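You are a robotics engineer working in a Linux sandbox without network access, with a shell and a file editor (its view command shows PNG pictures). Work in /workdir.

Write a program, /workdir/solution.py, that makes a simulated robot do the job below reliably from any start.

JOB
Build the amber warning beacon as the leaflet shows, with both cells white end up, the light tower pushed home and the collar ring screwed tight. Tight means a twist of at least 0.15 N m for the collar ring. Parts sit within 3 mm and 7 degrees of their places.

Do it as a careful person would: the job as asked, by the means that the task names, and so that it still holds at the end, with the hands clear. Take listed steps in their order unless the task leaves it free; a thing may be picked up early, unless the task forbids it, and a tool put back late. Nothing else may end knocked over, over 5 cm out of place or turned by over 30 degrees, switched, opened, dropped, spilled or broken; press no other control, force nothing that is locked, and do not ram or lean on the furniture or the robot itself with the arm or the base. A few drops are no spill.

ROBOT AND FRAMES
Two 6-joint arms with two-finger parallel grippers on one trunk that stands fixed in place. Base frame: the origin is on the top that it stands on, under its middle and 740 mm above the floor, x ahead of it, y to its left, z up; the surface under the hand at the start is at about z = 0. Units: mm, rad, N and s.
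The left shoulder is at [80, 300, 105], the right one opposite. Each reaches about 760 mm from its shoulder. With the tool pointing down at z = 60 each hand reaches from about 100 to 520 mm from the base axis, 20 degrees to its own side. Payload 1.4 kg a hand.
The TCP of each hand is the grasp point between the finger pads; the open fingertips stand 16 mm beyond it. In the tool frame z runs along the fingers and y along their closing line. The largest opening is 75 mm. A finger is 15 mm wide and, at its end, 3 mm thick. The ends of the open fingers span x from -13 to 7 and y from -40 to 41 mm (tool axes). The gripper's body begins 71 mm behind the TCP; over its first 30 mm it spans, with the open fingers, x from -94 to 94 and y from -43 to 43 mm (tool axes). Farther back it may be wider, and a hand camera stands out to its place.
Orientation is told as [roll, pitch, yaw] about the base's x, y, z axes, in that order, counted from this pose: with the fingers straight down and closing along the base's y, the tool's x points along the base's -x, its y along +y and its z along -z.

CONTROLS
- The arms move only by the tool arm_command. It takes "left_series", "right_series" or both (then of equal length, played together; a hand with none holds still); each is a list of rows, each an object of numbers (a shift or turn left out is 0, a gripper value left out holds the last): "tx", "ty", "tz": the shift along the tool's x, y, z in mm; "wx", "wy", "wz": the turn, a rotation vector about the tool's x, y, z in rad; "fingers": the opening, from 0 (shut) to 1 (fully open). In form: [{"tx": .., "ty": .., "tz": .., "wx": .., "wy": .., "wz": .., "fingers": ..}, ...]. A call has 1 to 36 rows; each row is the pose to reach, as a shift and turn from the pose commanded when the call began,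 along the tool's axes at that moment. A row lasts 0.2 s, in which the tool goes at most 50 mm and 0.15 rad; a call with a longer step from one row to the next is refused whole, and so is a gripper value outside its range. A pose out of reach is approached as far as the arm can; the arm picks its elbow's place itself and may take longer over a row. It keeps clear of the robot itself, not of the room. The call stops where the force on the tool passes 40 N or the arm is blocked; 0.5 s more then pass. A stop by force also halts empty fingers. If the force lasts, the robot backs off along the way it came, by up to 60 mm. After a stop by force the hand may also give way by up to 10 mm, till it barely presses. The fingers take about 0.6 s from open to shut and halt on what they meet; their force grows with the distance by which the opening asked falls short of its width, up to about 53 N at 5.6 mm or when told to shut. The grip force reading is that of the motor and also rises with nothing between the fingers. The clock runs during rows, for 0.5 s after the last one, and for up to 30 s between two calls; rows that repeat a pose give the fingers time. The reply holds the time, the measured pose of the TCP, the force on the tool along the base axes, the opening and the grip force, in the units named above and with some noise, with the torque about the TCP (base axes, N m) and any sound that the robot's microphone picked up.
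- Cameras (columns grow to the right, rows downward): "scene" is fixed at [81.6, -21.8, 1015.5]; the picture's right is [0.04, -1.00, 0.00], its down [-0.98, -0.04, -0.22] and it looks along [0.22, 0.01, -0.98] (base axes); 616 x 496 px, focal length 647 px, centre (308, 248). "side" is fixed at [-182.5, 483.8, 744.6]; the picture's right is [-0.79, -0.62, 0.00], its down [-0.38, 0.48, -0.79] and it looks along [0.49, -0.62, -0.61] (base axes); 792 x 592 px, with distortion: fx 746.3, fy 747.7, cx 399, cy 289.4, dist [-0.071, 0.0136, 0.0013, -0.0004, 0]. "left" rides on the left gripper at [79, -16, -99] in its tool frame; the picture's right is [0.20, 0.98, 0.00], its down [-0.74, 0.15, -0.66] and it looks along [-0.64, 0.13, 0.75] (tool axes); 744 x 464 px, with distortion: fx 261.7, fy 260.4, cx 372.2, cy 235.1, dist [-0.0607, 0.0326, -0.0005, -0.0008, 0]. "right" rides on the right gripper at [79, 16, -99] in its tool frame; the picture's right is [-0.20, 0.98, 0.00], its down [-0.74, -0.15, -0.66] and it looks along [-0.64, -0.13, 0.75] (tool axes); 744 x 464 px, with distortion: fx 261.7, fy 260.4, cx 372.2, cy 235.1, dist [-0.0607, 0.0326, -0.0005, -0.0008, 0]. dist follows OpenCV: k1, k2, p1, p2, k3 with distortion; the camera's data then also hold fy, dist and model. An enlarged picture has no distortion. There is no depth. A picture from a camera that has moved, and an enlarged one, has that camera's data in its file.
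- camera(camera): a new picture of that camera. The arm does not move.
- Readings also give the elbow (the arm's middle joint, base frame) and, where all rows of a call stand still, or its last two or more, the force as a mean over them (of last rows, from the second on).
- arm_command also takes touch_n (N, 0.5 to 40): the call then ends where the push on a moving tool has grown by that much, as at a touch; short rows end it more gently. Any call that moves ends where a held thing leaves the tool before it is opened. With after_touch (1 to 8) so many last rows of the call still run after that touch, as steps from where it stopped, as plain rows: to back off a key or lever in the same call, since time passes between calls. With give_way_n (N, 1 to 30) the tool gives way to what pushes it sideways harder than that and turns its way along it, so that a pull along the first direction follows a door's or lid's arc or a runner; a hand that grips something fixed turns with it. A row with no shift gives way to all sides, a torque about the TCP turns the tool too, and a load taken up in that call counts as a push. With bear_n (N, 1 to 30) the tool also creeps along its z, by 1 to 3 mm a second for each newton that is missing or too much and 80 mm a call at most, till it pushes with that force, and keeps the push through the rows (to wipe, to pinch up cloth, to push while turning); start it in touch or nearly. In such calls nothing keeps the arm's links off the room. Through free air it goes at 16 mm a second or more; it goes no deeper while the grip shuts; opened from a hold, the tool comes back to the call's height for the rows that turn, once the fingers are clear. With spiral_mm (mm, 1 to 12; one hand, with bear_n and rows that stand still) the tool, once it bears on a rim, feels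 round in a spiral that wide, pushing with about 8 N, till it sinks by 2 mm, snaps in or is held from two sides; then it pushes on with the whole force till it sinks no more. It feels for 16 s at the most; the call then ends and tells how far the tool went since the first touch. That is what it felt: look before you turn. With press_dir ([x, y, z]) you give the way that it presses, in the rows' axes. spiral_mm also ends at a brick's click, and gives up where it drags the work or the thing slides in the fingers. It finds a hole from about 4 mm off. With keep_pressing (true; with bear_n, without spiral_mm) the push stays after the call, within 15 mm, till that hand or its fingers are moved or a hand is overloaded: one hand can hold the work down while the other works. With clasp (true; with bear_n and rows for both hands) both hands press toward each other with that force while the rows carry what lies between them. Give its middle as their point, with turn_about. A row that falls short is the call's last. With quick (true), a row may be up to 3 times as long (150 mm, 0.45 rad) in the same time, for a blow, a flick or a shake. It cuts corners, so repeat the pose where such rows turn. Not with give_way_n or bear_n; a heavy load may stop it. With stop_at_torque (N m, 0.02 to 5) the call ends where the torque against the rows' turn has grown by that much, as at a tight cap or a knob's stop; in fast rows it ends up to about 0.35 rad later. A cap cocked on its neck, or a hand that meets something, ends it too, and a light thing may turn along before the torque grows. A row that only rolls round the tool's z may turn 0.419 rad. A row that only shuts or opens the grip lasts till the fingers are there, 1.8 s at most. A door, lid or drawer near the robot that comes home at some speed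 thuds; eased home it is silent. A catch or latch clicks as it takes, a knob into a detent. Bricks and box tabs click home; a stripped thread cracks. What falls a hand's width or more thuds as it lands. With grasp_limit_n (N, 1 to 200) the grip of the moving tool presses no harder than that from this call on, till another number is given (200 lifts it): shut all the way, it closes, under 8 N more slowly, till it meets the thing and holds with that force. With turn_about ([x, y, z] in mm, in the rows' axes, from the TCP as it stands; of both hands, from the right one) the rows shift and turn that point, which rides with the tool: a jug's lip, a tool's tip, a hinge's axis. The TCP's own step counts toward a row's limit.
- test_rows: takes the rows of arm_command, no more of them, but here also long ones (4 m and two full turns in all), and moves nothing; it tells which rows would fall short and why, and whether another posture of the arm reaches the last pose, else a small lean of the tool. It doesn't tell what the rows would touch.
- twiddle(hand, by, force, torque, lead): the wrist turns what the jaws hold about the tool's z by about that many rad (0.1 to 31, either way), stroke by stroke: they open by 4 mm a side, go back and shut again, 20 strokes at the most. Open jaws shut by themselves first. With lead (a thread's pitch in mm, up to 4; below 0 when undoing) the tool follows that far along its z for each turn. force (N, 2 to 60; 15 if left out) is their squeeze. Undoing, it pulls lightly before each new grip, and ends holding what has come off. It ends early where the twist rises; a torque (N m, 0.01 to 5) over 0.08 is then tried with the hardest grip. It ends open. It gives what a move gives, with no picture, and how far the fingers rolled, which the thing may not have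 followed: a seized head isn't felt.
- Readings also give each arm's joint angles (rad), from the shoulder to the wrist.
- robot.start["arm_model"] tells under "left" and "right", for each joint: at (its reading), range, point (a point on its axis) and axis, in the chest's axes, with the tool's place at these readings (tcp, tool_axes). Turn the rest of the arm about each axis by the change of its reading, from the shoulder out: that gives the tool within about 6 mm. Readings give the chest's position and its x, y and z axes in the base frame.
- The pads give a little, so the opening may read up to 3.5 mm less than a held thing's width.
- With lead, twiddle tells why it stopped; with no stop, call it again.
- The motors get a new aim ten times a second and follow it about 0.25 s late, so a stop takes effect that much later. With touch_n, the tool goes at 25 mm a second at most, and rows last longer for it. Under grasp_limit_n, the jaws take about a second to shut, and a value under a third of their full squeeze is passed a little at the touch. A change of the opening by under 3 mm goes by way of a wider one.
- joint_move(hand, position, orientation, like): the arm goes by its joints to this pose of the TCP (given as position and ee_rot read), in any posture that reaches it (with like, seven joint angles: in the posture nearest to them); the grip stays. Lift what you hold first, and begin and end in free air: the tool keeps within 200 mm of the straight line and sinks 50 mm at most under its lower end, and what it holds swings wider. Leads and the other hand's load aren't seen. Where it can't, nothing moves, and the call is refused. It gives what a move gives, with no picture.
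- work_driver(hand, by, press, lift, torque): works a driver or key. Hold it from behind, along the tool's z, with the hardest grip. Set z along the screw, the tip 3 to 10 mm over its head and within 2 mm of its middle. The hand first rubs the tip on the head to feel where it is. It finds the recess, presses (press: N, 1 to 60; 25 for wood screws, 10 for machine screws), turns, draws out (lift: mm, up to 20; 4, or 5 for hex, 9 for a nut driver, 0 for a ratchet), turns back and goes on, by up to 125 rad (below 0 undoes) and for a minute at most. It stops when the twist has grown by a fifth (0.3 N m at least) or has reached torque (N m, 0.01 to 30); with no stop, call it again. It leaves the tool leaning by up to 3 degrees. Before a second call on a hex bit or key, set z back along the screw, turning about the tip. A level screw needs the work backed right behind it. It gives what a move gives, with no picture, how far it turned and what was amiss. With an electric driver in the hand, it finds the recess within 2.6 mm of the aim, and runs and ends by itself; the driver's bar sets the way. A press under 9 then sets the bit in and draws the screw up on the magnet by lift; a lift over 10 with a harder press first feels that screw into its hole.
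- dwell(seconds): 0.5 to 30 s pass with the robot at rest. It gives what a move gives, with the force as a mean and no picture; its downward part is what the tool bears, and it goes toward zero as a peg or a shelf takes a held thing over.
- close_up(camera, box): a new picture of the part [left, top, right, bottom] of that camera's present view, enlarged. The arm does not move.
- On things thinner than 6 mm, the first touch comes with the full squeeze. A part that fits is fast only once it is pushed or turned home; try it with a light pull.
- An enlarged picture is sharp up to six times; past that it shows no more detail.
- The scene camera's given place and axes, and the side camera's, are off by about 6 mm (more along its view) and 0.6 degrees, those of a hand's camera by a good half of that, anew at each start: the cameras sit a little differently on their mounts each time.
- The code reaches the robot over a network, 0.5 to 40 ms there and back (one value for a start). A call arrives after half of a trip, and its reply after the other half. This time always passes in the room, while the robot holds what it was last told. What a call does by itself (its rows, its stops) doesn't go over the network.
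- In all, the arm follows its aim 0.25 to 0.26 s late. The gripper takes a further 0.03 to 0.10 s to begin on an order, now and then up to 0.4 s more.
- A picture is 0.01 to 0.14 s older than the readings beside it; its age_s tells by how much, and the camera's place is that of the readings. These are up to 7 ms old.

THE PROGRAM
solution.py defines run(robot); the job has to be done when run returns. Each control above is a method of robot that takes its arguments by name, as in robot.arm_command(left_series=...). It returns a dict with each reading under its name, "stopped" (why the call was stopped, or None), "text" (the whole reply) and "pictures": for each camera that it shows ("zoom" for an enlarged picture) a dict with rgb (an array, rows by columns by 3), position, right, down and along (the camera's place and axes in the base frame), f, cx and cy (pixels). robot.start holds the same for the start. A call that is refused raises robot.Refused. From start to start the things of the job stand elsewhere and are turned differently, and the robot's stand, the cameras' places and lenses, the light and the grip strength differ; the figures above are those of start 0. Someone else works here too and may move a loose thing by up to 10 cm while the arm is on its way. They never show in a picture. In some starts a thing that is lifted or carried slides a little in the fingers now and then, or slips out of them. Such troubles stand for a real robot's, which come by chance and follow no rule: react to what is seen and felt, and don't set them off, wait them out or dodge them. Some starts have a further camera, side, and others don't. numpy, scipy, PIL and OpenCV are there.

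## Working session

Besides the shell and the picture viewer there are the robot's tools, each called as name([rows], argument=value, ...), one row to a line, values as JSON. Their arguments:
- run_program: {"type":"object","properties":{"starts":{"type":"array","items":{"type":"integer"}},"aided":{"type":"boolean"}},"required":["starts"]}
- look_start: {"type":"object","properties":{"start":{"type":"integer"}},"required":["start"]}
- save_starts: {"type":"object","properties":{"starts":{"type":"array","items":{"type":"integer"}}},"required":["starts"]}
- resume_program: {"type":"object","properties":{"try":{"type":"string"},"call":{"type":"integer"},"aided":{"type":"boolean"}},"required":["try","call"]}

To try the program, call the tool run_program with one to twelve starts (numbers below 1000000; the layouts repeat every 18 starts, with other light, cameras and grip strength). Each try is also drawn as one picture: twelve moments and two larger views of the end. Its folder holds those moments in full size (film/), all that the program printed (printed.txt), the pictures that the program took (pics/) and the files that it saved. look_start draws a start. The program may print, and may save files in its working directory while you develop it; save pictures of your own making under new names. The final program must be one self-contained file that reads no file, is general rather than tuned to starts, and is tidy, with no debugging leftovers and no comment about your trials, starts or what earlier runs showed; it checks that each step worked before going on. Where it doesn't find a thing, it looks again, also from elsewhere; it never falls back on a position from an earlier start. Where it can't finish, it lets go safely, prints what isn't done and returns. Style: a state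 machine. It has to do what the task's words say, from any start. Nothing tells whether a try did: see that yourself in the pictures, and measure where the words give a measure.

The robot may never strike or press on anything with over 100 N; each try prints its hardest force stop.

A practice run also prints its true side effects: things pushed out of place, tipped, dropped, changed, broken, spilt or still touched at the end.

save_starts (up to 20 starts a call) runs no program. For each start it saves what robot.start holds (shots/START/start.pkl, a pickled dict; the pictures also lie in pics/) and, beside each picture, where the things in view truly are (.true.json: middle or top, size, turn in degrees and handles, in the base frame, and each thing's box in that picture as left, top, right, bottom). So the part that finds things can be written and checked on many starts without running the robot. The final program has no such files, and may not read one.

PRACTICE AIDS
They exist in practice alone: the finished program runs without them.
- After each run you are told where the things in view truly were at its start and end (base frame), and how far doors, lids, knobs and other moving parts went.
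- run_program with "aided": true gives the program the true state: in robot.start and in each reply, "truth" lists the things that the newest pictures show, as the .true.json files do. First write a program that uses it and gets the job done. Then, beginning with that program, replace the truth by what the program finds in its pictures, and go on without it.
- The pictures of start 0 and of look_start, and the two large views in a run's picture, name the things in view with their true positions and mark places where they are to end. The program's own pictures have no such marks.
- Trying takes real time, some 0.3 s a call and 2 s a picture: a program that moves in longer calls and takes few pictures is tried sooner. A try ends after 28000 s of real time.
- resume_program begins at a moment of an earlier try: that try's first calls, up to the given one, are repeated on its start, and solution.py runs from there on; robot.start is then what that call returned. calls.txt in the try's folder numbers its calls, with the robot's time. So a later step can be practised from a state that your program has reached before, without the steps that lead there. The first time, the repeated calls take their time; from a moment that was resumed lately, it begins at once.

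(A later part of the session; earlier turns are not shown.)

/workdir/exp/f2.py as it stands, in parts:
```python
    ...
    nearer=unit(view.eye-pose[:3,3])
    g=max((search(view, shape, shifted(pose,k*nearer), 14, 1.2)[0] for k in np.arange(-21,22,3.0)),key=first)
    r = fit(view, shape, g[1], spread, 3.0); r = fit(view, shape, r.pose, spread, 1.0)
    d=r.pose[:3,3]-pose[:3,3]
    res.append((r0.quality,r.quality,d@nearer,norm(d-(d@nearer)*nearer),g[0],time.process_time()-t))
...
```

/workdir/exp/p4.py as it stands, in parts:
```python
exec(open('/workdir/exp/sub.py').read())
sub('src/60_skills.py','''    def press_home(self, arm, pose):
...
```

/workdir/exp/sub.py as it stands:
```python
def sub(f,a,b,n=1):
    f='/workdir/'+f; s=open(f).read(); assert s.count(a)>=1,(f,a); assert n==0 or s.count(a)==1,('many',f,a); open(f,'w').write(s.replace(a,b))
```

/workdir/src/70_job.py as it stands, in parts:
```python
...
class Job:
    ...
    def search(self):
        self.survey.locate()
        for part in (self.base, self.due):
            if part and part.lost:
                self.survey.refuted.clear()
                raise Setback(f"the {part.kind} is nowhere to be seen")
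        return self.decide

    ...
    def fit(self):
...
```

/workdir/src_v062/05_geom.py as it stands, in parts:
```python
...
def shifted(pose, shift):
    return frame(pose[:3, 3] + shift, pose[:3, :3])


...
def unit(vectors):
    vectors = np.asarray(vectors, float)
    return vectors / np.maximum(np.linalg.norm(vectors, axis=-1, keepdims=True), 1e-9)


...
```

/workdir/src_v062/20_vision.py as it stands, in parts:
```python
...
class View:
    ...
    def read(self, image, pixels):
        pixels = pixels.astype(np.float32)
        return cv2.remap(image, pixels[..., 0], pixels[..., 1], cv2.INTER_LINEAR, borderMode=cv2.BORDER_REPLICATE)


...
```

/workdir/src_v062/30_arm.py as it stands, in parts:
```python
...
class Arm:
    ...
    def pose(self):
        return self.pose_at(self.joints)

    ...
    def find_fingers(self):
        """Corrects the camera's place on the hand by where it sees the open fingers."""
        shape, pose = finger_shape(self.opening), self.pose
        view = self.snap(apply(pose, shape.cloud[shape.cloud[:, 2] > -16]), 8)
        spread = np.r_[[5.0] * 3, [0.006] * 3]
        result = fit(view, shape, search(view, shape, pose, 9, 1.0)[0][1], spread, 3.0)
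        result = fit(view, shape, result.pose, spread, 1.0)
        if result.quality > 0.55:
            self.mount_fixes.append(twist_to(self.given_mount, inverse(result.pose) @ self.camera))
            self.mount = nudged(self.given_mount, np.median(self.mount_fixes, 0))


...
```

```bash
cd /workdir && cat src/60_skills.py
```

```text
# ---------------------------------------------------------------- looking, taking and putting

MIN_QUALITY, RECOGNISED, GOOD = 0.45, 0.55, 0.66
PINCH, FEEL = 0.95, 2.5
GIVE, SNAP_FORCES, LEVEL_FORCES = 0.23, (3, 6, 8, 10, 12, 14, 17, 20), (2, 3)
GRIP_DOUBT = np.array([0.5, 0.3, 0.5, 0.015, 0.03, 0.015])
SLIP_DOUBT = np.array([2.5, 0.6, 2.5, 0.03, 0.12, 0.03])
SEAT_DOUBT = np.array([1.0, 1.0, 2.0, 0.04, 0.04, 0.04])
ASKEW = np.array([4.0, 4.0, 4.0, 0.14, 0.14, 0.14])
LEANING = np.array([6.0, 6.0, 7.0, 0.3, 0.3, 0.2])


def turned_doubt(spread, pose):
    """The covariance, in base axes, of deviations that are given along the axes of a pose."""
    axes = np.kron(np.eye(2), pose[:3, :3])
    return (axes * spread ** 2) @ axes.T


def find_askew(view, shape, result, spread):
    """Tries whether a thing that fits poorly has tilted; gives the better fit. One that reaches into the table is
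    too far from the eye, and is drawn nearer."""
    if result.quality >= GOOD:
        return result
    tilted = find(view, shape, result.pose, np.diag(spread ** 2))
    sunk, sight = apply(tilted.pose, shape.cloud)[:, 2].min(), tilted.pose[:3, 3] - view.eye
    if sunk < -3:
        tilted = find(view, shape, shifted(tilted.pose, -sunk * sight / sight[2]), np.diag(ASKEW ** 2))
    return tilted if tilted.quality > max(result.quality + 0.15, RECOGNISED) and tilted.count > result.count else result


def find_turn(view, shape, result):
    """Tries every turn of a thing that is round but for its small features; gives the best fit."""
    spread = [1, 1, 1, 0.01, 0.01, 0.1]
    poses = [fit(view, shape, result.pose @ upright(0 * UP, yaw), spread).pose for yaw in np.arange(0, shape.period, 15 * DEG)]
    return max([result] + [fit(view, shape, pose, spread, 1.0) for pose in poses], key=lambda result: result.quality)


def end_for_end(pose):
    middle = apply(pose, UP * TOWER_HEIGHT / 2)
    return upright(middle, np.pi) @ shifted(pose, -middle)


def blades_seen(view, pose):
    """The tower's ends differ only by its blades. Tells how well a view bears them out: from -1, where they are
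    missing, over 0, where they would be hidden, to 1."""
    points = apply(pose, BLADE_POINTS)
    shown = ~view.hidden(points, [(SHAPES["tower"], pose)] + view.screens)
    yellow = view.read(view.logs, view.project(points)[None])[0] @ CUES["yellow"]
    return float((np.clip(4 * yellow - 1.6, -1, 1) * shown).mean())


def over(pose, height, part):
    """The pose of the tool at which the part that it holds is so high over a pose."""
    return shifted(pose, UP * height) @ inverse(part.local)


class Hands:
    """The skills that the job is made of."""

    def __init__(self, link):
        self.link = link
        self.arms = [Arm(link, "right"), Arm(link, "left")]
        self.world, self.calibration = World(self.arms), Calibration(self.arms)
        self.planner, self.base = Planner(self.world), self.world.base
        self.grip, self.width, self.pinched = None, None, PINCH_WIDTH - 0.7

    def look(self, arm, *parts, astray=0.0):
        """Measures parts in one enlarged picture; `astray` allows for their having moved by so many mm.
        Gives their poses as they are seen from the hand, and None for a part that is not seen."""
        extra = np.diag((astray * np.array([1, 1, 0.2, 0.002, 0.002, 0.03]) / 3) ** 2)
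        doubts = {part: self.doubt(arm, part) + extra for part in parts}
        pad = 2 + 3 * np.sqrt(max(max(doubt[0, 0], doubt[1, 1]) for doubt in doubts.values()))
        view, tool = arm.snap(np.vstack([part.points for part in parts]), pad), arm.pose
        fingers, results = arm.fingers, {}
        for part, doubt in doubts.items():
            view.screens = [fingers] + [(other.shape, other.pose) for other in self.world.around(part, part.middle)
                                        if other.margin < 5 and not (part.rough and other.parent is part)]
            expected = results[part.parent].pose @ part.local if part.parent in results else part.pose
            if part.parent is self.base and self.base not in results:
                doubt = doubt + self.doubt(arm, self.base)
            result = self.recognise(view, part, doubt) if part.rough else find(view, part.shape, expected, doubt)
            if part.kind == "tower" and not part.parent:
                if blades_seen(view, end_for_end(result.pose)) > blades_seen(view, result.pose) + 0.6:
                    continue
            if part.parent or part.disturbed:
                level, result = result, find_askew(view, part.shape, result, LEANING if part.rough else ASKEW)
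                if result is not level and not part.parent:
                    part.rest(result.pose, ASKEW)
            if result.quality >= (RECOGNISED if part.rough else MIN_QUALITY):
                results[part] = result
        seen = {part: inverse(tool) @ result.pose for part, result in results.items()}
        for part, result in results.items():
            result.pose = arm.pose @ seen[part]
            if part is arm.held:
                seen[part] = self.update_grip(arm, result)
            elif part.mark is not None:
                shift = (result.pose - part.pose)[:2, 3]
                if shift @ np.linalg.solve((doubts[part] - extra)[:2, :2], shift) > 9:
                    part.rest(levelled(part.mark.guess, result.pose), NUDGED)
                self.calibration.add(arm, part.mark, result)
                part.margin = 0.0
        return [arm.pose @ seen[part] if part in seen else None for part in parts]

    def recognise(self, view, part, doubt):
        """Finds out how a part rests that only the fixed cameras have seen."""
        place = part.middle
        poses = [posed(part.shape, posture, place, yaw_of(part.pose @ inverse(posture))) for posture in part.postures]
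        results = [find(view, self.world.figure(part), pose, doubt) for pose in poses]
        merits = [result.quality - 0.03 * rank for rank, result in enumerate(results)]
        if part.kind == "tower":
            results += [fit(view, part.shape, end_for_end(result.pose), doubt, 1.0) for result in results]
            merits = [result.quality * (1 + 0.3 * blades_seen(view, result.pose)) - 0.03 * (rank % 2)
                      for rank, result in enumerate(results)]
        result = results[np.argmax(merits)]
        pose = min(poses, key=lambda pose: norm((pose - result.pose)[2] * [30, 30, 30, 1]))
        if part is self.base:
            result = find_turn(view, self.world.figure(part), result)
        pose = levelled(pose, result.pose)
        part.rest(shifted(pose, place - middle_of(part.shape, pose)), part.mark.spread)
        return result

    def doubt(self, arm, part):
        if part.mark is not None:
            return self.calibration.doubt(arm, part.mark)
        return turned_doubt(SLIP_DOUBT, arm.pose) if part is arm.held else np.diag(SEAT_DOUBT ** 2)

    def update_grip(self, arm, result):
        """Weighs a sighting of the held part against how it was taken. A part that has slid is taken as seen."""
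        tool = arm.pose
        prior, noise = turned_doubt(GRIP_DOUBT, tool), fit_noise(result, arm.camera[:3, 3])
        change = twist_to(tool @ self.grip, result.pose)
        weighed = np.linalg.solve(prior + noise, change)
        if change @ weighed > 20:
            self.grip = arm.held.local = inverse(tool) @ result.pose
        else:
            arm.held.local = inverse(tool) @ nudged(tool @ self.grip, prior @ weighed)
        return arm.held.local

    def must_see(self, arm, *parts, besides=()):
        """Gives the poses of parts, after a wider search if need be. Parts `besides` them may be hidden."""
        for astray in (0, 15):
            poses = self.look(arm, *besides, *parts, astray=astray)[len(besides):]
            missing = [part for part, pose in zip(parts, poses) if pose is None]
            if not missing:
                return poses
        raise Missing(missing[0])

    def visit(self, arm, viewpoint):
        self.world.travel(arm, viewpoint, FULL_OPENING)
        if len(arm.mount_fixes) < 4:
            arm.find_fingers()

    def inspect(self, *parts):
        """Looks at parts from close by, from one side after another; gives their poses as they are seen."""
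        missing = parts[0]
        for arm in sorted(self.arms, key=lambda arm: not arm.calibrated):
            viewpoints = list(itertools.islice(self.planner.viewpoints(arm, parts[0]), 0, 9, 4))
            for number, viewpoint in enumerate(viewpoints):
                self.visit(arm, viewpoint)
                poses = self.look(arm, *parts, astray=8 * number)
                missing = next((part for part, pose in zip(parts, poses) if pose is None), None)
                if missing is None:
                    if not arm.calibrated:
                        self.calibrate(arm, parts[0])
                    return poses
            if viewpoints:
                break
        raise Missing(missing)

    def calibrate(self, arm, part):
        """Looks at a part from several sides."""
        for yaw in (-0.9, 0.9, 0.0):
            viewpoint = next(self.planner.viewpoints(arm, part, [yaw]), None)
            if viewpoint is not None:
                self.visit(arm, viewpoint)
                self.must_see(arm, part)
        if not arm.mount_fixes:
            raise Setback(f"the {arm.side} hand's camera does not make out the fingers")
        arm.calibrated = True

    def surround(self, arm, part, grasp):
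        """Brings the open fingers down round a part, look by look; gives its pose."""
        planned = part.pose
        self.world.travel(arm, shifted(planned @ grasp.approach, UP * grasp.rise), grasp.opening)
        arm.open_to(grasp.opening)
        pose, = self.must_see(arm, part)
        if norm(twist_to(planned, part.pose)[:5] * [0.6, 0.6, 1, 30, 30]) > 6:
            raise Setback(f"the {part.kind} does not lie as was thought")
        if norm(twist_to(arm.pose, shifted(pose @ grasp.approach, UP * grasp.rise))[:3]) > 1.5:
            arm.glide(shifted(pose @ grasp.approach, UP * grasp.rise), tolerance=2.0)
        arm.glide(shifted(pose @ grasp.approach, UP * 4))
        pose, = self.must_see(arm, part)
        arm.glide(pose @ grasp.approach, step=3, tolerance=0.8)
        pose, = self.must_see(arm, part)
        if norm(twist_to(arm.pose, pose @ grasp.approach)[:3]) > 3:
            raise Setback(f"the fingers are not round the {part.kind}")
        return pose if part.mark is None else nudged(pose, 0.5 * twist_to(pose, part.pose))

    def pick(self, arm, part, grasp):
        pose = self.surround(arm, part, grasp)
        if part.kind == "seal":
            arm.push(arm.pose, FEEL, arm.pose[:3, 3], rows=2)
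        self.close(arm, grasp.span, HANDLING[part.kind].force)
        if not max(grasp.width - 5, 0.2 * grasp.width) < arm.opening < grasp.width + 2.5:
            arm.open_to(grasp.opening)
            raise Missing(part)
        part.ride(arm, pose @ grasp.approach @ inverse(grasp.local))
        part.local[:3, 3] -= [0, apply(part.local, grasp.local[:3, 3])[1], 0]
        arm.held, self.grip, self.width = part, part.local, arm.opening
        arm.rise(grasp.rise, step=8)
        self.must_see(arm, part)

    def unseat(self, arm, part, grasp, spot):
        """Lifts the seal ring off its boss and lets it down over a spot close by. A pinch does not hold it for long,
        so this is done without a pause."""
        pose = self.surround(arm, part, grasp)
        self.pinch(arm)
        part.disturbed = True
        start, shift = arm.pose, (spot - part.pose)[:3, 3]
        for step, pace in ((UP * PINCH_LIFT, 45), (shift * [1, 1, 0] + UP * PINCH_LIFT, 25), (shift, 12)):
            arm.glide(shifted(start, step), pace)
        self.release(arm, 12)
        part.rest(upright(spot[:3, 3] - UP * (PINCH_DEPTH + 2.7)), ROUGH)
        self.withdraw(arm)
        if all(self.look(arm, part)[0] is None for _ in range(2)):
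            part.rest(pose, ROUGH)
            raise Setback(f"the {part.kind} has not come off its boss")

    def close(self, arm, width, force):
        """Closes the fingers on something this wide."""
        arm.stay(2, width + 4.5)
        arm.stay(1, 0, grasp_limit_n=force)

    def pinch(self, arm):
        """Closes the fingers anew until they barely press; the seal ring squashes and slides out of a firmer grip."""
        for attempt in range(24):
            arm.stay(2, PINCH_WIDTH + 4.5)
            forces = []
            for fingers in (self.pinched, None, None):
                arm.stay(1, fingers)
                forces.append(arm.grip_force)
            force = np.mean(forces[1:])
            if PINCH - 0.55 < force < PINCH + 0.55 + 0.03 * attempt and forces[0] < force + 1:
                return
            self.pinched = np.clip(self.pinched + np.clip((force - PINCH) / 11, -0.1, 0.3), PINCH_WIDTH - 2.2, PINCH_WIDTH + 0.8)

    def holds(self, arm):
        """Whether the part that was taken is still between the fingers."""
        return arm.opening > max(self.width - 4, self.width / 2)

    def release(self, arm, spare):
        """Opens the fingers by so much; the grip is let off before its limit is lifted."""
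        opening, arm.held = min(arm.opening + spare, FULL_OPENING), None
        arm.stay(2, opening)
        arm.stay(1, opening, grasp_limit_n=NO_LIMIT)
        arm.open_to(opening)

    def withdraw(self, arm):
        """Draws the hand, with what it holds, straight up until it is above everything that is close to it."""
        load = arm.held and (arm.held.shape, arm.held.local)
        hand = self.world.hand(arm, arm.joints, arm.opening, load)
        near = [part for part in self.world.parts if not carried_by(part, [arm]) and not part.lost
                and norm(part.middle[:2] - arm.pose[:2, 3]) < 50]
        height = max([part.points[:, 2].max() for part in near], default=20) + 12 - lowest(hand)
        if height > 0:
            arm.rise(height)

    def put_down(self, arm, spot):
        """Lets the held part go at a pose. One that has fallen before may tip or roll, and is measured anew."""
        part = arm.held
        self.world.travel(arm, over(spot, HOVER, part))
        self.look(arm, part)
        arm.glide(over(spot, 4, part))
        arm.glide(over(spot, -0.5, part), step=2, adapt=False)
        self.release(arm, min(HANDLING[part.kind].spare, 12))
        part.rest(spot, ROUGH if part.disturbed else NUDGED * [2, 2, 1, 1, 1, 2])
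        self.withdraw(arm)
        if not part.rough:
            self.must_see(arm, part)

    def target(self, arm, part):
        """Looks at the held part and at what it goes on, and gives its seat as seen from the hand. The board is of
        no help when it is seen edge on."""
        if part.kind == "tower" and unit(arm.camera[:3, 3] - part.pose[:3, 3])[2] > 0.4:
            board = self.world.part("board")
            pose, _ = self.must_see(arm, board, part, besides=[self.base])
            turn = np.pi * round((yaw_of(part.seat) - yaw_of(board.local)) / np.pi)
            return upright(apply(pose, UP * SOCKET_TOP), yaw_of(pose) + turn)
        return self.must_see(arm, self.base, part)[0] @ part.seat

    def align(self, arm, part, height, tolerance, bias=0.0):
        """Corrects, look by look, until the held part is right over its seat, shifted by `bias`; gives that place."""
        lever = {"board": 14, "tower": 4}.get(part.kind, 0)
        for _ in range(10):
            target = shifted(self.target(arm, part), bias)
            twist = twist_to(part.pose, shifted(target, UP * height))
            if norm(twist[:2]) + lever * abs(twist[5]) < tolerance and abs(twist[2]) < 1.8 and norm(twist[3:5]) < 0.035:
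                return target
            if self.planner.strain(arm, over(target, height, part), arm.opening, 0.2, skip=[part]) == np.inf:
                raise Setback(f"the {part.kind} cannot be brought over its seat as it is held")
            arm.glide(over(target, height, part), step=5)
            tolerance *= 1.12
        raise Setback(f"the {part.kind} cannot be lined up with its seat")

    def insert(self, arm, part, release):
        """Lowers the held part, step by step and under the eye of the hand's camera, to `release` mm over its seat."""
        *stops, last = HANDLING[part.kind].stops
        self.world.travel(arm, over(self.base.pose @ part.seat, stops[0], part))
        for height, below in zip(stops, stops[1:] + [last]):
            arm.glide(over(self.align(arm, part, height, 1.5 if height == stops[0] else 0.9), below, part), step=5)
        target = self.enter(arm, part) if HANDLING[part.kind].entry else self.align(arm, part, last, 0.45)
        if (part.pose - target)[2, 3] > release + 0.5:
            arm.glide(over(target, release, part), step=2, adapt=False)
        self.unsettle()

    def enter(self, arm, part):
        """Lowers the held part past the rim on which it could catch, and gives its seat; the tower is pushed home.
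        If it does catch, its height is known, which tells how far the camera has misjudged it along the line of sight."""
        handling, bias = HANDLING[part.kind], 0 * UP
        for feel in (0, 0.8, -0.8, 1.6, -1.6, 0):
            target = self.align(arm, part, handling.stops[-1], 0.45, bias)
            arm.glide(over(target, handling.entry - 5.3, part), step=1.5, adapt=False)
            if part.kind == "tower" and self.press_home(arm, part.pose):
                return target
            seat = self.target(arm, part)
            height, sight = (part.pose - seat)[2, 3], unit(part.pose[:3, 3] - arm.camera[:3, 3])
            if height < handling.entry - 2:
                return target
            most = 1 / max(norm(sight[:2]), 0.28)
            bias = np.clip((height - handling.entry) / sight[2], -most, most) * sight + feel * unit(sight * [1, 1, 0])
            arm.rise(handling.stops[-1] + 1 + bias[2] - height, step=3)
        raise Setback(f"the {part.kind} does not go in")

    def unsettle(self):
        """The base has been touched, and may stand a little differently now."""
        self.base.rest(levelled(self.base.mark.guess, self.base.pose), NUDGED)
        self.base.margin = 0.0

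    def press_home(self, arm, pose, forces=SNAP_FORCES):
        """Pushes straight down on the thing at this pose, harder and harder; tells whether it was heard to snap in."""
        start, point, self.link.sounds = arm.pose, pose[:3, 3], []

        def level():
            return frame([*start[:2, 3], arm.pose[2, 3] - 0.5], start[:3, :3])

        for force in forces:
            arm.push(level(), force, point)
            if self.link.sounds:
                arm.push(level(), force + 4, point)
                break
        arm.push(shifted(level(), UP * (0.5 + GIVE * force)), 0, point)
        return self.link.snapped

    def press_on(self, arm, part, forces):
        """Pushes a part down with the fingertips on its top."""
        yaws, top = self.planner.stroke(arm), self.world.top(part)
        self.world.travel(arm, self.planner.astride(yaws[len(yaws) // 2], top + 14), 3)
        for height in (6, 0.5):
            axis = upright(self.must_see(arm, self.base, part)[1][:3, 3] * [1, 1, 0])
            arm.glide(self.planner.astride(yaws[len(yaws) // 2], top + height, axis), step=3)
        self.press_home(arm, shifted(axis, UP * top), forces)
        self.unsettle()
        self.withdraw(arm)

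    def set_on_thread(self, arm, part):
        """Lets the held collar sink until it rests on the thread."""
        start = arm.pose
        for _ in range(3):
            arm.push(frame([*start[:2, 3], arm.pose[2, 3] - 1.5], start[:3, :3]), 2, part.pose[:3, 3], rows=2)
        arm.push(frame([*start[:2, 3], arm.pose[2, 3] + 0.5], start[:3, :3]), 0, part.pose[:3, 3], rows=1)

    def straddle(self, arm, yaw, tips, opening):
        """Brings the open fingers down on both sides of the beacon; gives the base's pose as seen from there."""
        outward, tool = self.planner.outward(arm), arm.pose
        height, now = tool[2, 3] - FINGERTIP, outward + wrapped(yaw_of(tool @ frame(rotation=TOOL_DOWN)) - outward)
        if norm(twist_to(tool, self.planner.astride(now, height))[[0, 1, 3, 4]] * [1, 1, 50, 50]) < 6:
            arm.open_to(opening)
            yaws = np.linspace(now, yaw, int(abs(yaw - now) / (7.5 * DEG)) + 2)[1:]
            path = [arm.joints_for(self.planner.astride(between, height)) for between in yaws]
            if any(q is None for q in path) or arm.play(path):
                raise Setback(f"the {arm.side} hand could not turn about the beacon")
        else:
            self.withdraw(arm)
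            self.world.travel(arm, self.planner.astride(yaw, self.world.top(self.base) + 8), opening)
            arm.open_to(opening)
        for tolerance in (None, 0.8) if arm.pose[2, 3] - FINGERTIP > tips + 10 else (0.8,):
            pose = upright(self.must_see(arm, self.base)[0][:3, 3])
            arm.glide(self.planner.astride(yaw, tips + (0 if tolerance else 8), pose), step=8, tolerance=tolerance)
        return pose

    def centre_seal(self, arm):
        """Closes the fingers lightly on the thread below the seal ring, which pushes it to the middle; twice, crosswise."""
        yaws = self.planner.stroke(arm)
        for index in (max(len(yaws) // 2 - 7, 0), min(len(yaws) // 2 + 8, len(yaws) - 1)):
            self.straddle(arm, yaws[index], 41, 70)
            arm.stay(1, 0, grasp_limit_n=8)
            self.release(arm, 20)
            self.unsettle()
        arm.rise(34)


# ---------------------------------------------------------------- screwing the collar

FREE_PRESS, HARD_PRESS = 8.0, 21.0
SNUG, JAMMED, TIGHT, AMPLE = 0.09, 0.2, 0.24, 0.34
COLLAR_HOME = 35.0


class Screwing:
    """Turns the collar stroke by stroke. The hand presses down so that the mat holds the base, and the twist is
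    told by how far the soft wrist trails its aim, less what it trails while the collar runs free."""

    def __init__(self, hands, arm):
        self.hands, self.arm, self.planner = hands, arm, hands.planner
        self.collar, self.base = hands.world.part("collar"), hands.base
        self.free_lags, self.turned, self.axis = [], 0.0, None

    def height(self):
        """Measures the collar; gives the height of its foot on the base."""
        base, collar = self.hands.must_see(self.arm, self.base, self.collar)
        self.collar.local = self.collar.seat = frame(UP * (inverse(base) @ collar)[2, 3])
        return self.collar.local[2, 3]

    def take(self, yaw):
        self.axis = self.hands.straddle(self.arm, yaw, self.collar.local[2, 3] + HANDLING["collar"].tips, 71)
        self.hands.close(self.arm, HANDLING["collar"].width, NO_LIMIT)
        if abs(self.arm.opening - HANDLING["collar"].width) > 4:
            self.leave()
            raise Setback("the fingers did not close on the collar")

    def leave(self):
        """Takes the press and the twist off, and lets go."""
        arm = self.arm
        yaw, tips = yaw_of(arm.pose @ frame(rotation=TOOL_DOWN)), arm.pose[2, 3] - FINGERTIP - self.axis[2, 3]
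        q = arm.joints_for(self.planner.astride(yaw, tips + 1, self.axis))
        arm.play([arm.joints if q is None else q] * 2, adapt=False)
        self.hands.release(arm, 13.5)
        self.hands.unsettle()

    def turn(self, yaws, press):
        """Turns through these yaws; gives the twist in N m by which the wrist then trails, clockwise."""
        arm, tips = self.arm, self.arm.pose[2, 3] - FINGERTIP - self.axis[2, 3] - 0.3
        path = [arm.joints_for(self.planner.astride(yaw, tips, self.axis)) for yaw in yaws]
        if any(q is None for q in path) or arm.play([arm.straining(q, press, self.axis[:3, 3]) for q in path], adapt=False):
            self.leave()
            raise Setback("the hand was stopped while it turned the collar")
        return STIFFNESS[5] * (arm.solve(arm.command, strict=False)[5] - arm.joints[5])

    def twist(self, lag):
        return lag - (np.median(self.free_lags) if len(self.free_lags) > 3 else 0.15)

    def run_down(self):
        """One stroke; tells whether the collar has begun to bind."""
        yaws, binds = self.planner.stroke(self.arm), False
        self.take(yaws[0])
        for piece in np.array_split(yaws[1:], round(len(yaws) / 6)):
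            lag = self.turn(piece, FREE_PRESS if self.turned > np.pi else FREE_PRESS / 2)
            self.turned += len(piece) * 6 * DEG
            binds = self.twist(lag) > (SNUG if self.collar.local[2, 3] < COLLAR_HOME + 1.8 else JAMMED)
            if binds:
                break
            self.free_lags.append(lag)
        self.leave()
        return binds

    def back_off(self):
        """Undoes the collar until it has dropped back to the start of the thread."""
        while self.turned > -np.pi / 2:
            yaws = self.planner.stroke(self.arm)[::-1]
            self.take(yaws[0])
            for piece in np.array_split(yaws[1:], 3):
                self.turn(piece, FREE_PRESS)
            self.leave()
            self.turned -= abs(yaws[-1] - yaws[0])
        self.turned = 0.0

    def tighten(self):
        """Turns on in small steps under a hard press; gives the twist that the collar has taken."""
        yaws, twists = self.planner.stroke(self.arm), [0.0]
        start = yaws[max(len(yaws) // 2 - 5, 0)]
        self.take(start)
        for press in np.linspace(0, HARD_PRESS, 4)[1:]:
            self.turn([start] * 2, press)
        for yaw in np.arange(start, max(start - 64 * DEG, yaws[-1]), -4 * DEG)[1:]:
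            twists.append(self.twist(self.turn([yaw] * 2, HARD_PRESS)))
            if min(twists[-2:]) > AMPLE or sum(twist > TIGHT for twist in twists) > 4:
                break
        self.turn([yaw_of(self.arm.pose @ frame(rotation=TOOL_DOWN))] * 2, HARD_PRESS / 2)
        self.leave()
        return float(np.mean(twists[-2:]))
```

```bash
cd /workdir && cat src/70_job.py
```

```text
# ---------------------------------------------------------------- the job

EASY, PATIENCE, STAMINA = 2.8, 6, 30


class Job:
    """The state machine. Each state is a method that gives the next one; `decide` picks the step that is due."""

    def __init__(self, robot):
        self.hands = Hands(Link(robot))
        self.world, self.planner, self.base = self.hands.world, self.hands.planner, self.hands.base
        self.survey = Survey(self.hands.link, self.world)
        self.screwing = Screwing(self.hands, self.world.arms[0])
        self.sited = self.tight = False
        self.placed, self.setback, self.tries = None, None, 0
        self.visits, self.setbacks, self.stagings = (collections.Counter() for _ in range(3))

    def run(self):
        state = self.begin
        while state is not None:
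            stage = len(self.waiting), state.__name__
            self.visits[stage] += 1
            if self.setbacks[stage] >= PATIENCE or (self.visits[stage] > STAMINA and state != self.decide):
                state = self.finish
            try:
                state = state()
            except Setback as setback:
                print(f"{state.__name__}: {setback}")
                self.setback, state = setback, self.recover
                self.setbacks[stage] += 1

    @property
    def waiting(self):
        """The parts that are still to be fitted, in the leaflet's order."""
        return [part for part in self.world.parts if part.kind in SEAT_HEIGHTS and not part.fitted]

    @property
    def due(self):
        """The part whose turn it is; of the two cells, one that is at hand."""
        alike = [part for part in self.waiting if part.kind == self.waiting[0].kind]
        return min(alike, key=lambda part: (part.lost, part.parent is None), default=None)

    @property
    def holding(self):
        return next((arm for arm in self.world.arms if arm.held), None)

    def begin(self):
        for arm in self.world.arms:
            arm.find_fingers()
        self.survey.locate()
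        self.world.park()
        return self.decide

    def decide(self):
        due, arm = self.due, self.holding
        if arm and not self.base.lost:
            return self.fit if arm.held is due and self.tries < 2 and not self.base.rough else self.set_aside
        if not arm and any(part.rough and not part.lost for part in self.world.parts):
            return self.measure
        if self.base.lost or (due and due.lost):
            return self.search
        if self.placed:
            return self.check
        if due is None:
            return self.finish if self.tight else self.screw
        if overturned(due):
            return self.right
        if not self.sited:
            return self.site
        return self.unseat if due.on_boss else self.fetch

    def search(self):
        self.survey.locate()
        for part in (self.base, self.due):
            if part and part.lost:
                self.survey.refuted.clear()
                raise Setback(f"the {part.kind} is nowhere to be seen")
        return self.decide

    def measure(self):
        """Looks from close by at one of the things that have only been seen from afar."""
        hand = self.world.arms[0].pose[:3, 3]
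        part = min((part for part in self.world.parts if part.rough and not part.lost),
                   key=lambda part: (part is not self.base, norm(part.middle - hand)))
        try:
            self.hands.inspect(part)
        except Missing:
            self.survey.refuted.append((part.kind, part.middle))
            raise
        if part.on_boss:
            self.survey.find_holder(part)
        return self.decide

    def site(self):
        """Sets the base where the hand can fit every part and turn the collar."""
        parts = [part for part in self.waiting if not part.lost and not overturned(part)]
        plan = None if self.world.part("tower").fitted else self.planner.site(parts)
        if plan is None or self.carry_out(plan, self.base):
            self.sited = True
        return self.decide

    def right(self):
        """Turns a part that has fallen over a step toward upright."""
        part = self.due
        part.disturbed, plan = True, self.planner.righting(part)
        if plan is None:
            return self.make_room
        self.carry_out(plan, part)
        return self.decide

    def unseat(self):
        """Moves the seal ring off its boss, to where it can be taken by its wall."""
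        part = self.due
        plan = self.planner.unseating(part)
        if plan is None:
            return self.make_room
        if plan.arm.calibrated:
            self.hands.unseat(plan.arm, part, plan.grasp, plan.spot)
        else:
            self.hands.calibrate(plan.arm, part)
        return self.decide

    def fetch(self):
        """Takes the part that is due; if it cannot go to its seat as it lies, it is laid down better first."""
        part = self.due
        cost, plan = self.planner.direct(part)
        if cost > EASY and (plan is None or self.stagings[part] < 1):
            plan = self.planner.staged(part) or plan
        if plan is None or self.stagings[part] > PATIENCE:
            return self.make_room
        if self.carry_out(plan, part) and plan.spot is not None:
            self.stagings[part] += 1
        return self.decide

    def make_room(self):
        """The part that is due cannot be taken. A loose part is moved out of its way; if there is none, the base is
        sited anew, and the hand makes do with less room."""
        clearing = self.planner.clearing(self.due)
        if clearing is None:
            self.sited = False
            self.planner.cramped.add(self.due)
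            raise Setback(f"no way to take the {self.due.kind} to its place")
        neighbour, plan = clearing
        self.carry_out(plan, neighbour)
        return self.decide

    def carry_out(self, plan, part):
        """Takes a part as planned, and lays it down if the plan says so. An arm is calibrated before its first use."""
        if not plan.arm.calibrated:
            self.hands.calibrate(plan.arm, part)
            return False
        self.tries = 0
        self.survey.refuted.clear()
        self.hands.pick(plan.arm, part, plan.grasp)
        if plan.spot is not None:
            self.hands.put_down(plan.arm, plan.spot)
        return True

    def set_aside(self):
        arm = self.holding
        self.sited &= arm.held is not self.base
        self.hands.put_down(arm, self.planner.aside(arm, arm.held))
        return self.decide

    def fit(self):
        hands, arm = self.hands, self.holding
        part = arm.held
        self.tries += 1
        cost, part.seat, release = self.planner.best_seat(arm, part, inverse(part.local), arm.opening, gap=0.4)
        if cost == np.inf:
            return self.set_aside
        hands.insert(arm, part, release)
        home = part.kind != "tower" or hands.link.snapped
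        if part.kind == "collar":
            hands.set_on_thread(arm, part)
        hands.release(arm, HANDLING[part.kind].clear)
        part.ride(self.base, self.base.pose @ part.seat)
        self.placed = part
        hands.withdraw(arm)
        return self.check if home and part.kind != "seal" else self.settle

    def settle(self):
        """Presses the tower home, or centres the seal ring so that it drops onto its shoulder."""
        self.tries += 1
        if self.placed.kind == "tower":
            self.hands.press_on(self.world.arms[0], self.placed, SNAP_FORCES)
        else:
            self.hands.centre_seal(self.world.arms[0])
        return self.check

    def check(self):
        """Looks whether the part that was put in sits in its place. If it does not, the tower and the seal ring are
        settled again; any other part is taken again as it is."""
        part = self.placed
        base, pose = self.hands.inspect(self.base, part)
        error = twist_to(base @ part.seat, pose)
        part.fitted = norm(error[:2]) < 2.8 and -4 < error[2] < 2.2 and norm(error[3:5]) < 7 * DEG
        may_settle = part.kind == "seal" or (part.kind == "tower" and norm(error[:2]) < 4)
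        if may_settle and not part.fitted and self.tries < PATIENCE:
            return self.settle
        self.placed = None
        if not part.fitted:
            part.local = inverse(base) @ pose
            raise Setback(f"the {part.kind} does not sit in its place")
        self.world.shunned.clear()
        self.tries = 0
        return self.level if part.kind == "seal" else self.decide

    def level(self):
        """The seal ring may have rocked the board on its posts in passing; a touch on the tower sets it level again."""
        tower = self.world.part("tower")
        base, pose = self.hands.inspect(self.base, tower)
        if tilt_of(inverse(base) @ pose) < 2.5 * DEG or self.tries == 2:
            return self.decide
        self.tries += 1
        self.hands.press_on(self.world.arms[0], tower, LEVEL_FORCES)
        return self.level

    def screw(self):
        if not self.screwing.run_down():
            if self.screwing.turned > 10 * np.pi:
                raise Setback("the collar does not take the thread")
            self.screwing.height()
            return self.decide
        if self.screwing.height() > COLLAR_HOME + 2.5:
            self.screwing.back_off()
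            raise Setback("the collar binds before it is home")
        return self.tighten

    def tighten(self):
        twist = self.screwing.tighten()
        self.tight = twist > TIGHT and abs(self.screwing.height() - COLLAR_HOME) < 2.5
        if twist > 2 * SNUG and not self.tight:
            raise Setback("the collar is not tight yet")
        return self.decide

    def recover(self):
        """Takes stock after a setback: what has left the hand, what has gone missing; then the hand is drawn clear."""
        arm, missing, self.setback = self.holding, getattr(self.setback, "part", None), None
        self.world.shunned += [(arm, arm.joints) for arm in self.world.arms]
        if arm and not self.hands.holds(arm):
            self.dropped(arm, arm.held)
        elif missing and not carried_by(missing, self.world.arms):
            self.miss(missing)
        for arm in self.world.arms:
            if arm.fell_short:
                arm.back_out()
            self.hands.withdraw(arm)
        return self.decide

    def dropped(self, arm, part):
        """A part has left the hand. It is looked for in its seat if it was over that, or else on the table below."""
        self.hands.release(arm, HANDLING[part.kind].width + 4 - arm.opening)
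        part.disturbed = True
        if part.seat is not None and norm(part.middle - self.base.middle) < 20:
            part.ride(self.base, self.base.pose @ part.seat)
            self.placed = part
        else:
            part.rest(posed(part.shape, POSTURES[part.kind][0], part.middle, yaw_of(part.pose)), ROUGH)
            self.sited &= part is not self.base

    def miss(self, part):
        """A part was not seen where it should be. First it is given a closer look, then it is searched for."""
        if part.fitted:
            part.fitted, self.placed = False, part
            return
        lost = part.rough or part.parent is not None
        part.rest(part.pose, ROUGH)
        part.lost, part.disturbed = lost, True
        self.sited &= part is not self.base
        self.placed = None if part is self.placed else self.placed

    def finish(self):
        """Lays down what is still held, takes the hands away, and tells how the job stands."""
        for step in (self.set_aside, self.recover, self.set_aside, self.recover, self.retreat):
            try:
                if self.holding or step == self.retreat:
                    step()
            except Setback as setback:
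                print(setback)
        undone = [f"fitting the {part.kind}" for part in self.waiting] + ["tightening the collar"] * (not self.tight)
        print("Not done: " + ", ".join(undone) if undone else "The beacon is built.")

    def retreat(self):
        for arm in self.world.arms:
            self.hands.withdraw(arm)
        arm = self.world.arms[0]
        self.world.travel(arm, max((arm.lookout(*lookout) for lookout in LOOKOUTS),
                                   key=lambda q: self.world.room(arm, q, FULL_OPENING)))


def run(robot):
    Job(robot).run()
```

```bash
cd /workdir && python - <<'E'
s=open('exp/f2.py').read()
a=s.index("    g=max((search"); b=s.index("    d=r.pose")
s=s[:a]+"""    guesses=[peak for k in np.arange(-16,17,4.0) for peak in search(view, shape, shifted(pose,k*nearer), 13, 1.0)[:1]]
    g=max(guesses,key=first)
    r=max((fit(view, shape, fit(view, shape, guess, spread, 3.0).pose, spread, 1.0) for _,guess in guesses),key=lambda r:r.quality)
"""+s[b:]
open('exp/f2.py','w').write(s)
E
python exp/f2.py
```

```text
runs/042_start153 right [0.52 0.92 8.61 2.06 0.65 0.58]
runs/042_start163 left [ 0.83  0.83 -1.84  4.21  0.53  0.54]
runs/043_start161 right [ 0.75  0.75 -1.77  4.49  0.39  0.52]
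runs/043_start168 right [0.74 0.74 4.41 3.37 0.4  0.52]
runs/046_start179 right [0.79 0.79 5.55 2.58 0.49 0.54]
runs/058_start183 right [ 0.82  0.82 -2.08  4.17  0.6   0.59]
runs/058_start186 right [0.51 0.72 6.94 3.84 0.42 0.6 ]
runs/058_start193 left [0.66 0.95 3.28 2.99 0.7  0.61]
runs/062_start197 right [0.76 0.77 3.51 1.46 0.5  0.57]
runs/062_start197 left [0.52 0.99 7.98 2.52 0.68 0.56]
runs/062_start200 right [ 0.39  0.9  10.3   4.49  0.62  0.4 ]
runs/062_start201 right [0.83 0.83 0.46 5.51 0.55 0.4 ]
runs/062_start204 right [0.71 0.72 2.9  1.84 0.44 0.4 ]
108 [0.92 0.94 0.66 3.39 0.69 0.54] [0.11 0.06 3.88 1.51 0.08 0.06] [ 0.39  0.72 -8.8   0.52  0.39  0.38] [ 1.    1.   10.3   9.08  0.81  0.62]
```

```bash
cd /workdir && python - <<'E'
exec(open('exp/sub.py').read())
sub('src/30_arm.py','''        spread = np.r_[[5.0] * 3, [0.006] * 3]
        result = fit(view, shape, search(view, shape, pose, 9, 1.0)[0][1], spread, 3.0)
        result = fit(view, shape, result.pose, spread, 1.0)
        if result.quality > 0.55:''','''        spread, sight = np.r_[[5.0] * 3, [0.006] * 3], unit(pose[:3, 3] - view.eye)
        depths = [0.0] if len(self.mount_fixes) > 1 else np.arange(-16.0, 17, 4)
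        guesses = [search(view, shape, shifted(pose, depth * sight), 13, 1.0)[0][1] for depth in depths]
        result = max((fit(view, shape, fit(view, shape, guess, spread, 3.0).pose, spread, 1.0) for guess in guesses),
                     key=lambda result: result.quality)
        if result.quality > 0.6:''')
E
./sm.sh 062 200 14
```

```text
--- 194 (layout 14) [552 812s] END cpu 293 tighten => 0.366 The beacon is built.
--- 195 (layout 15) [547 865s] END cpu 391 tighten => 0.397 The beacon is built.
[167 287s]  fetch the tower is not where it was expected | must_see:1953 < surround:1993 < pick:2007
[173 318s]  measure the tower is not where it was expected | inspect:1975 < measure:2383
[399 642s]  fit the collar cannot be brought over its seat as it is held | align:2107 < insert:2117
--- 196 (layout 16) [639 894s] END cpu 408 tighten => 0.390 The beacon is built.
[203 324s]  fit the cell does not go in | enter:2139 < insert:2118
--- 197 (layout 17) [477 729s] END cpu 287 tighten => 0.430 The beacon is built.
[154 265s]  fetch the tower is not where it was expected | must_see:1953 < surround:1993 < pick:2007
[161 287s]  fetch the tower is not where it was expected | must_see:1953 < surround:1993 < pick:2007
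--- 198 (layout 0) [595 927s] END cpu 396 tighten => 0.363 The beacon is built.
[172 311s]  fetch the fingers are not round the board | surround:2003 < pick:2007 < carry_out:2451
[194 336s]  fit the board is not where it was expected | must_see:1953 < target:2096 < target:2706 < align:2102
[197 344s]  fit the board is not where it was expected | must_see:1953 < target:2096 < target:2706 < align:2102
[255 439s]  fetch the right arm did not get there: stopped in row 8 (right hand): the held thing left the tool; the commanded pose is now the measured one | sweep:800 < travel:1169 < put_down:2078
--- 199 (layout 1) [524 866s] END cpu 391 tighten => 0.382 The beacon is built.
[199 414s]  fetch the left arm did not get there: it fell short | sweep:800 < travel:1169 < surround:1991 < pick:2007
[364 628s]  fit the lens cannot be brought over its seat as it is held | align:2107 < insert:2117
--- 200 (layout 2) [104 180s] END cpu 157  Not done: fitting the cell, fitting the cell, fitting the board, fitti
[47 95s]  measure the right hand's camera does not make out the fingers | calibrate:1985 < inspect:1971
[59 108s]  measure the right hand's camera does not make out the fingers | calibrate:1985 < inspect:1971
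[72 126s]  measure the tower is not where it was expected | must_see:1953 < calibrate:1983 < inspect:1971
[79 137s]  measure the tower is not where it was expected | must_see:1953 < calibrate:1983 < inspect:1971
[91 159s]  measure the right hand's camera does not make out the fingers | calibrate:1985 < inspect:1971
[103 175s]  measure the right hand's camera does not make out the fingers | calibrate:1985 < inspect:1971
--- 201 (layout 3) [562 802s] END cpu 306 tighten => 0.372 The beacon is built.
[261 399s]  unseat the seal has not come off its boss | unseat:2034 < unseat:2415
--- 202 (layout 4) [586 844s] END cpu 363 tighten => 0.379 The beacon is built.
[154 286s]  fit the right arm did not get there: stopped in row 23 (right hand): the held thing left the tool; the commanded pose is now the measured one | sweep:800 < travel:1169 < insert:2115
[260 427s]  unseat the seal has not come off its boss | unseat:2034 < unseat:2415
--- 203 (layout 5) [520 758s] END cpu 302 tighten => 0.345 The beacon is built.
--- 204 (layout 6) [513 794s] END cpu 355 tighten => 0.431 The beacon is built.
[39 100s]  measure the lens is not where it was expected | inspect:1975 < measure:2383
[336 537s]  fit the lens cannot be brought over its seat as it is held | align:2107 < insert:2117
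--- 205 (layout 7) [515 784s] END cpu 348 tighten => 0.389 The beacon is built.
[232 400s]  unseat the seal has not come off its boss | unseat:2034 < unseat:2415
```

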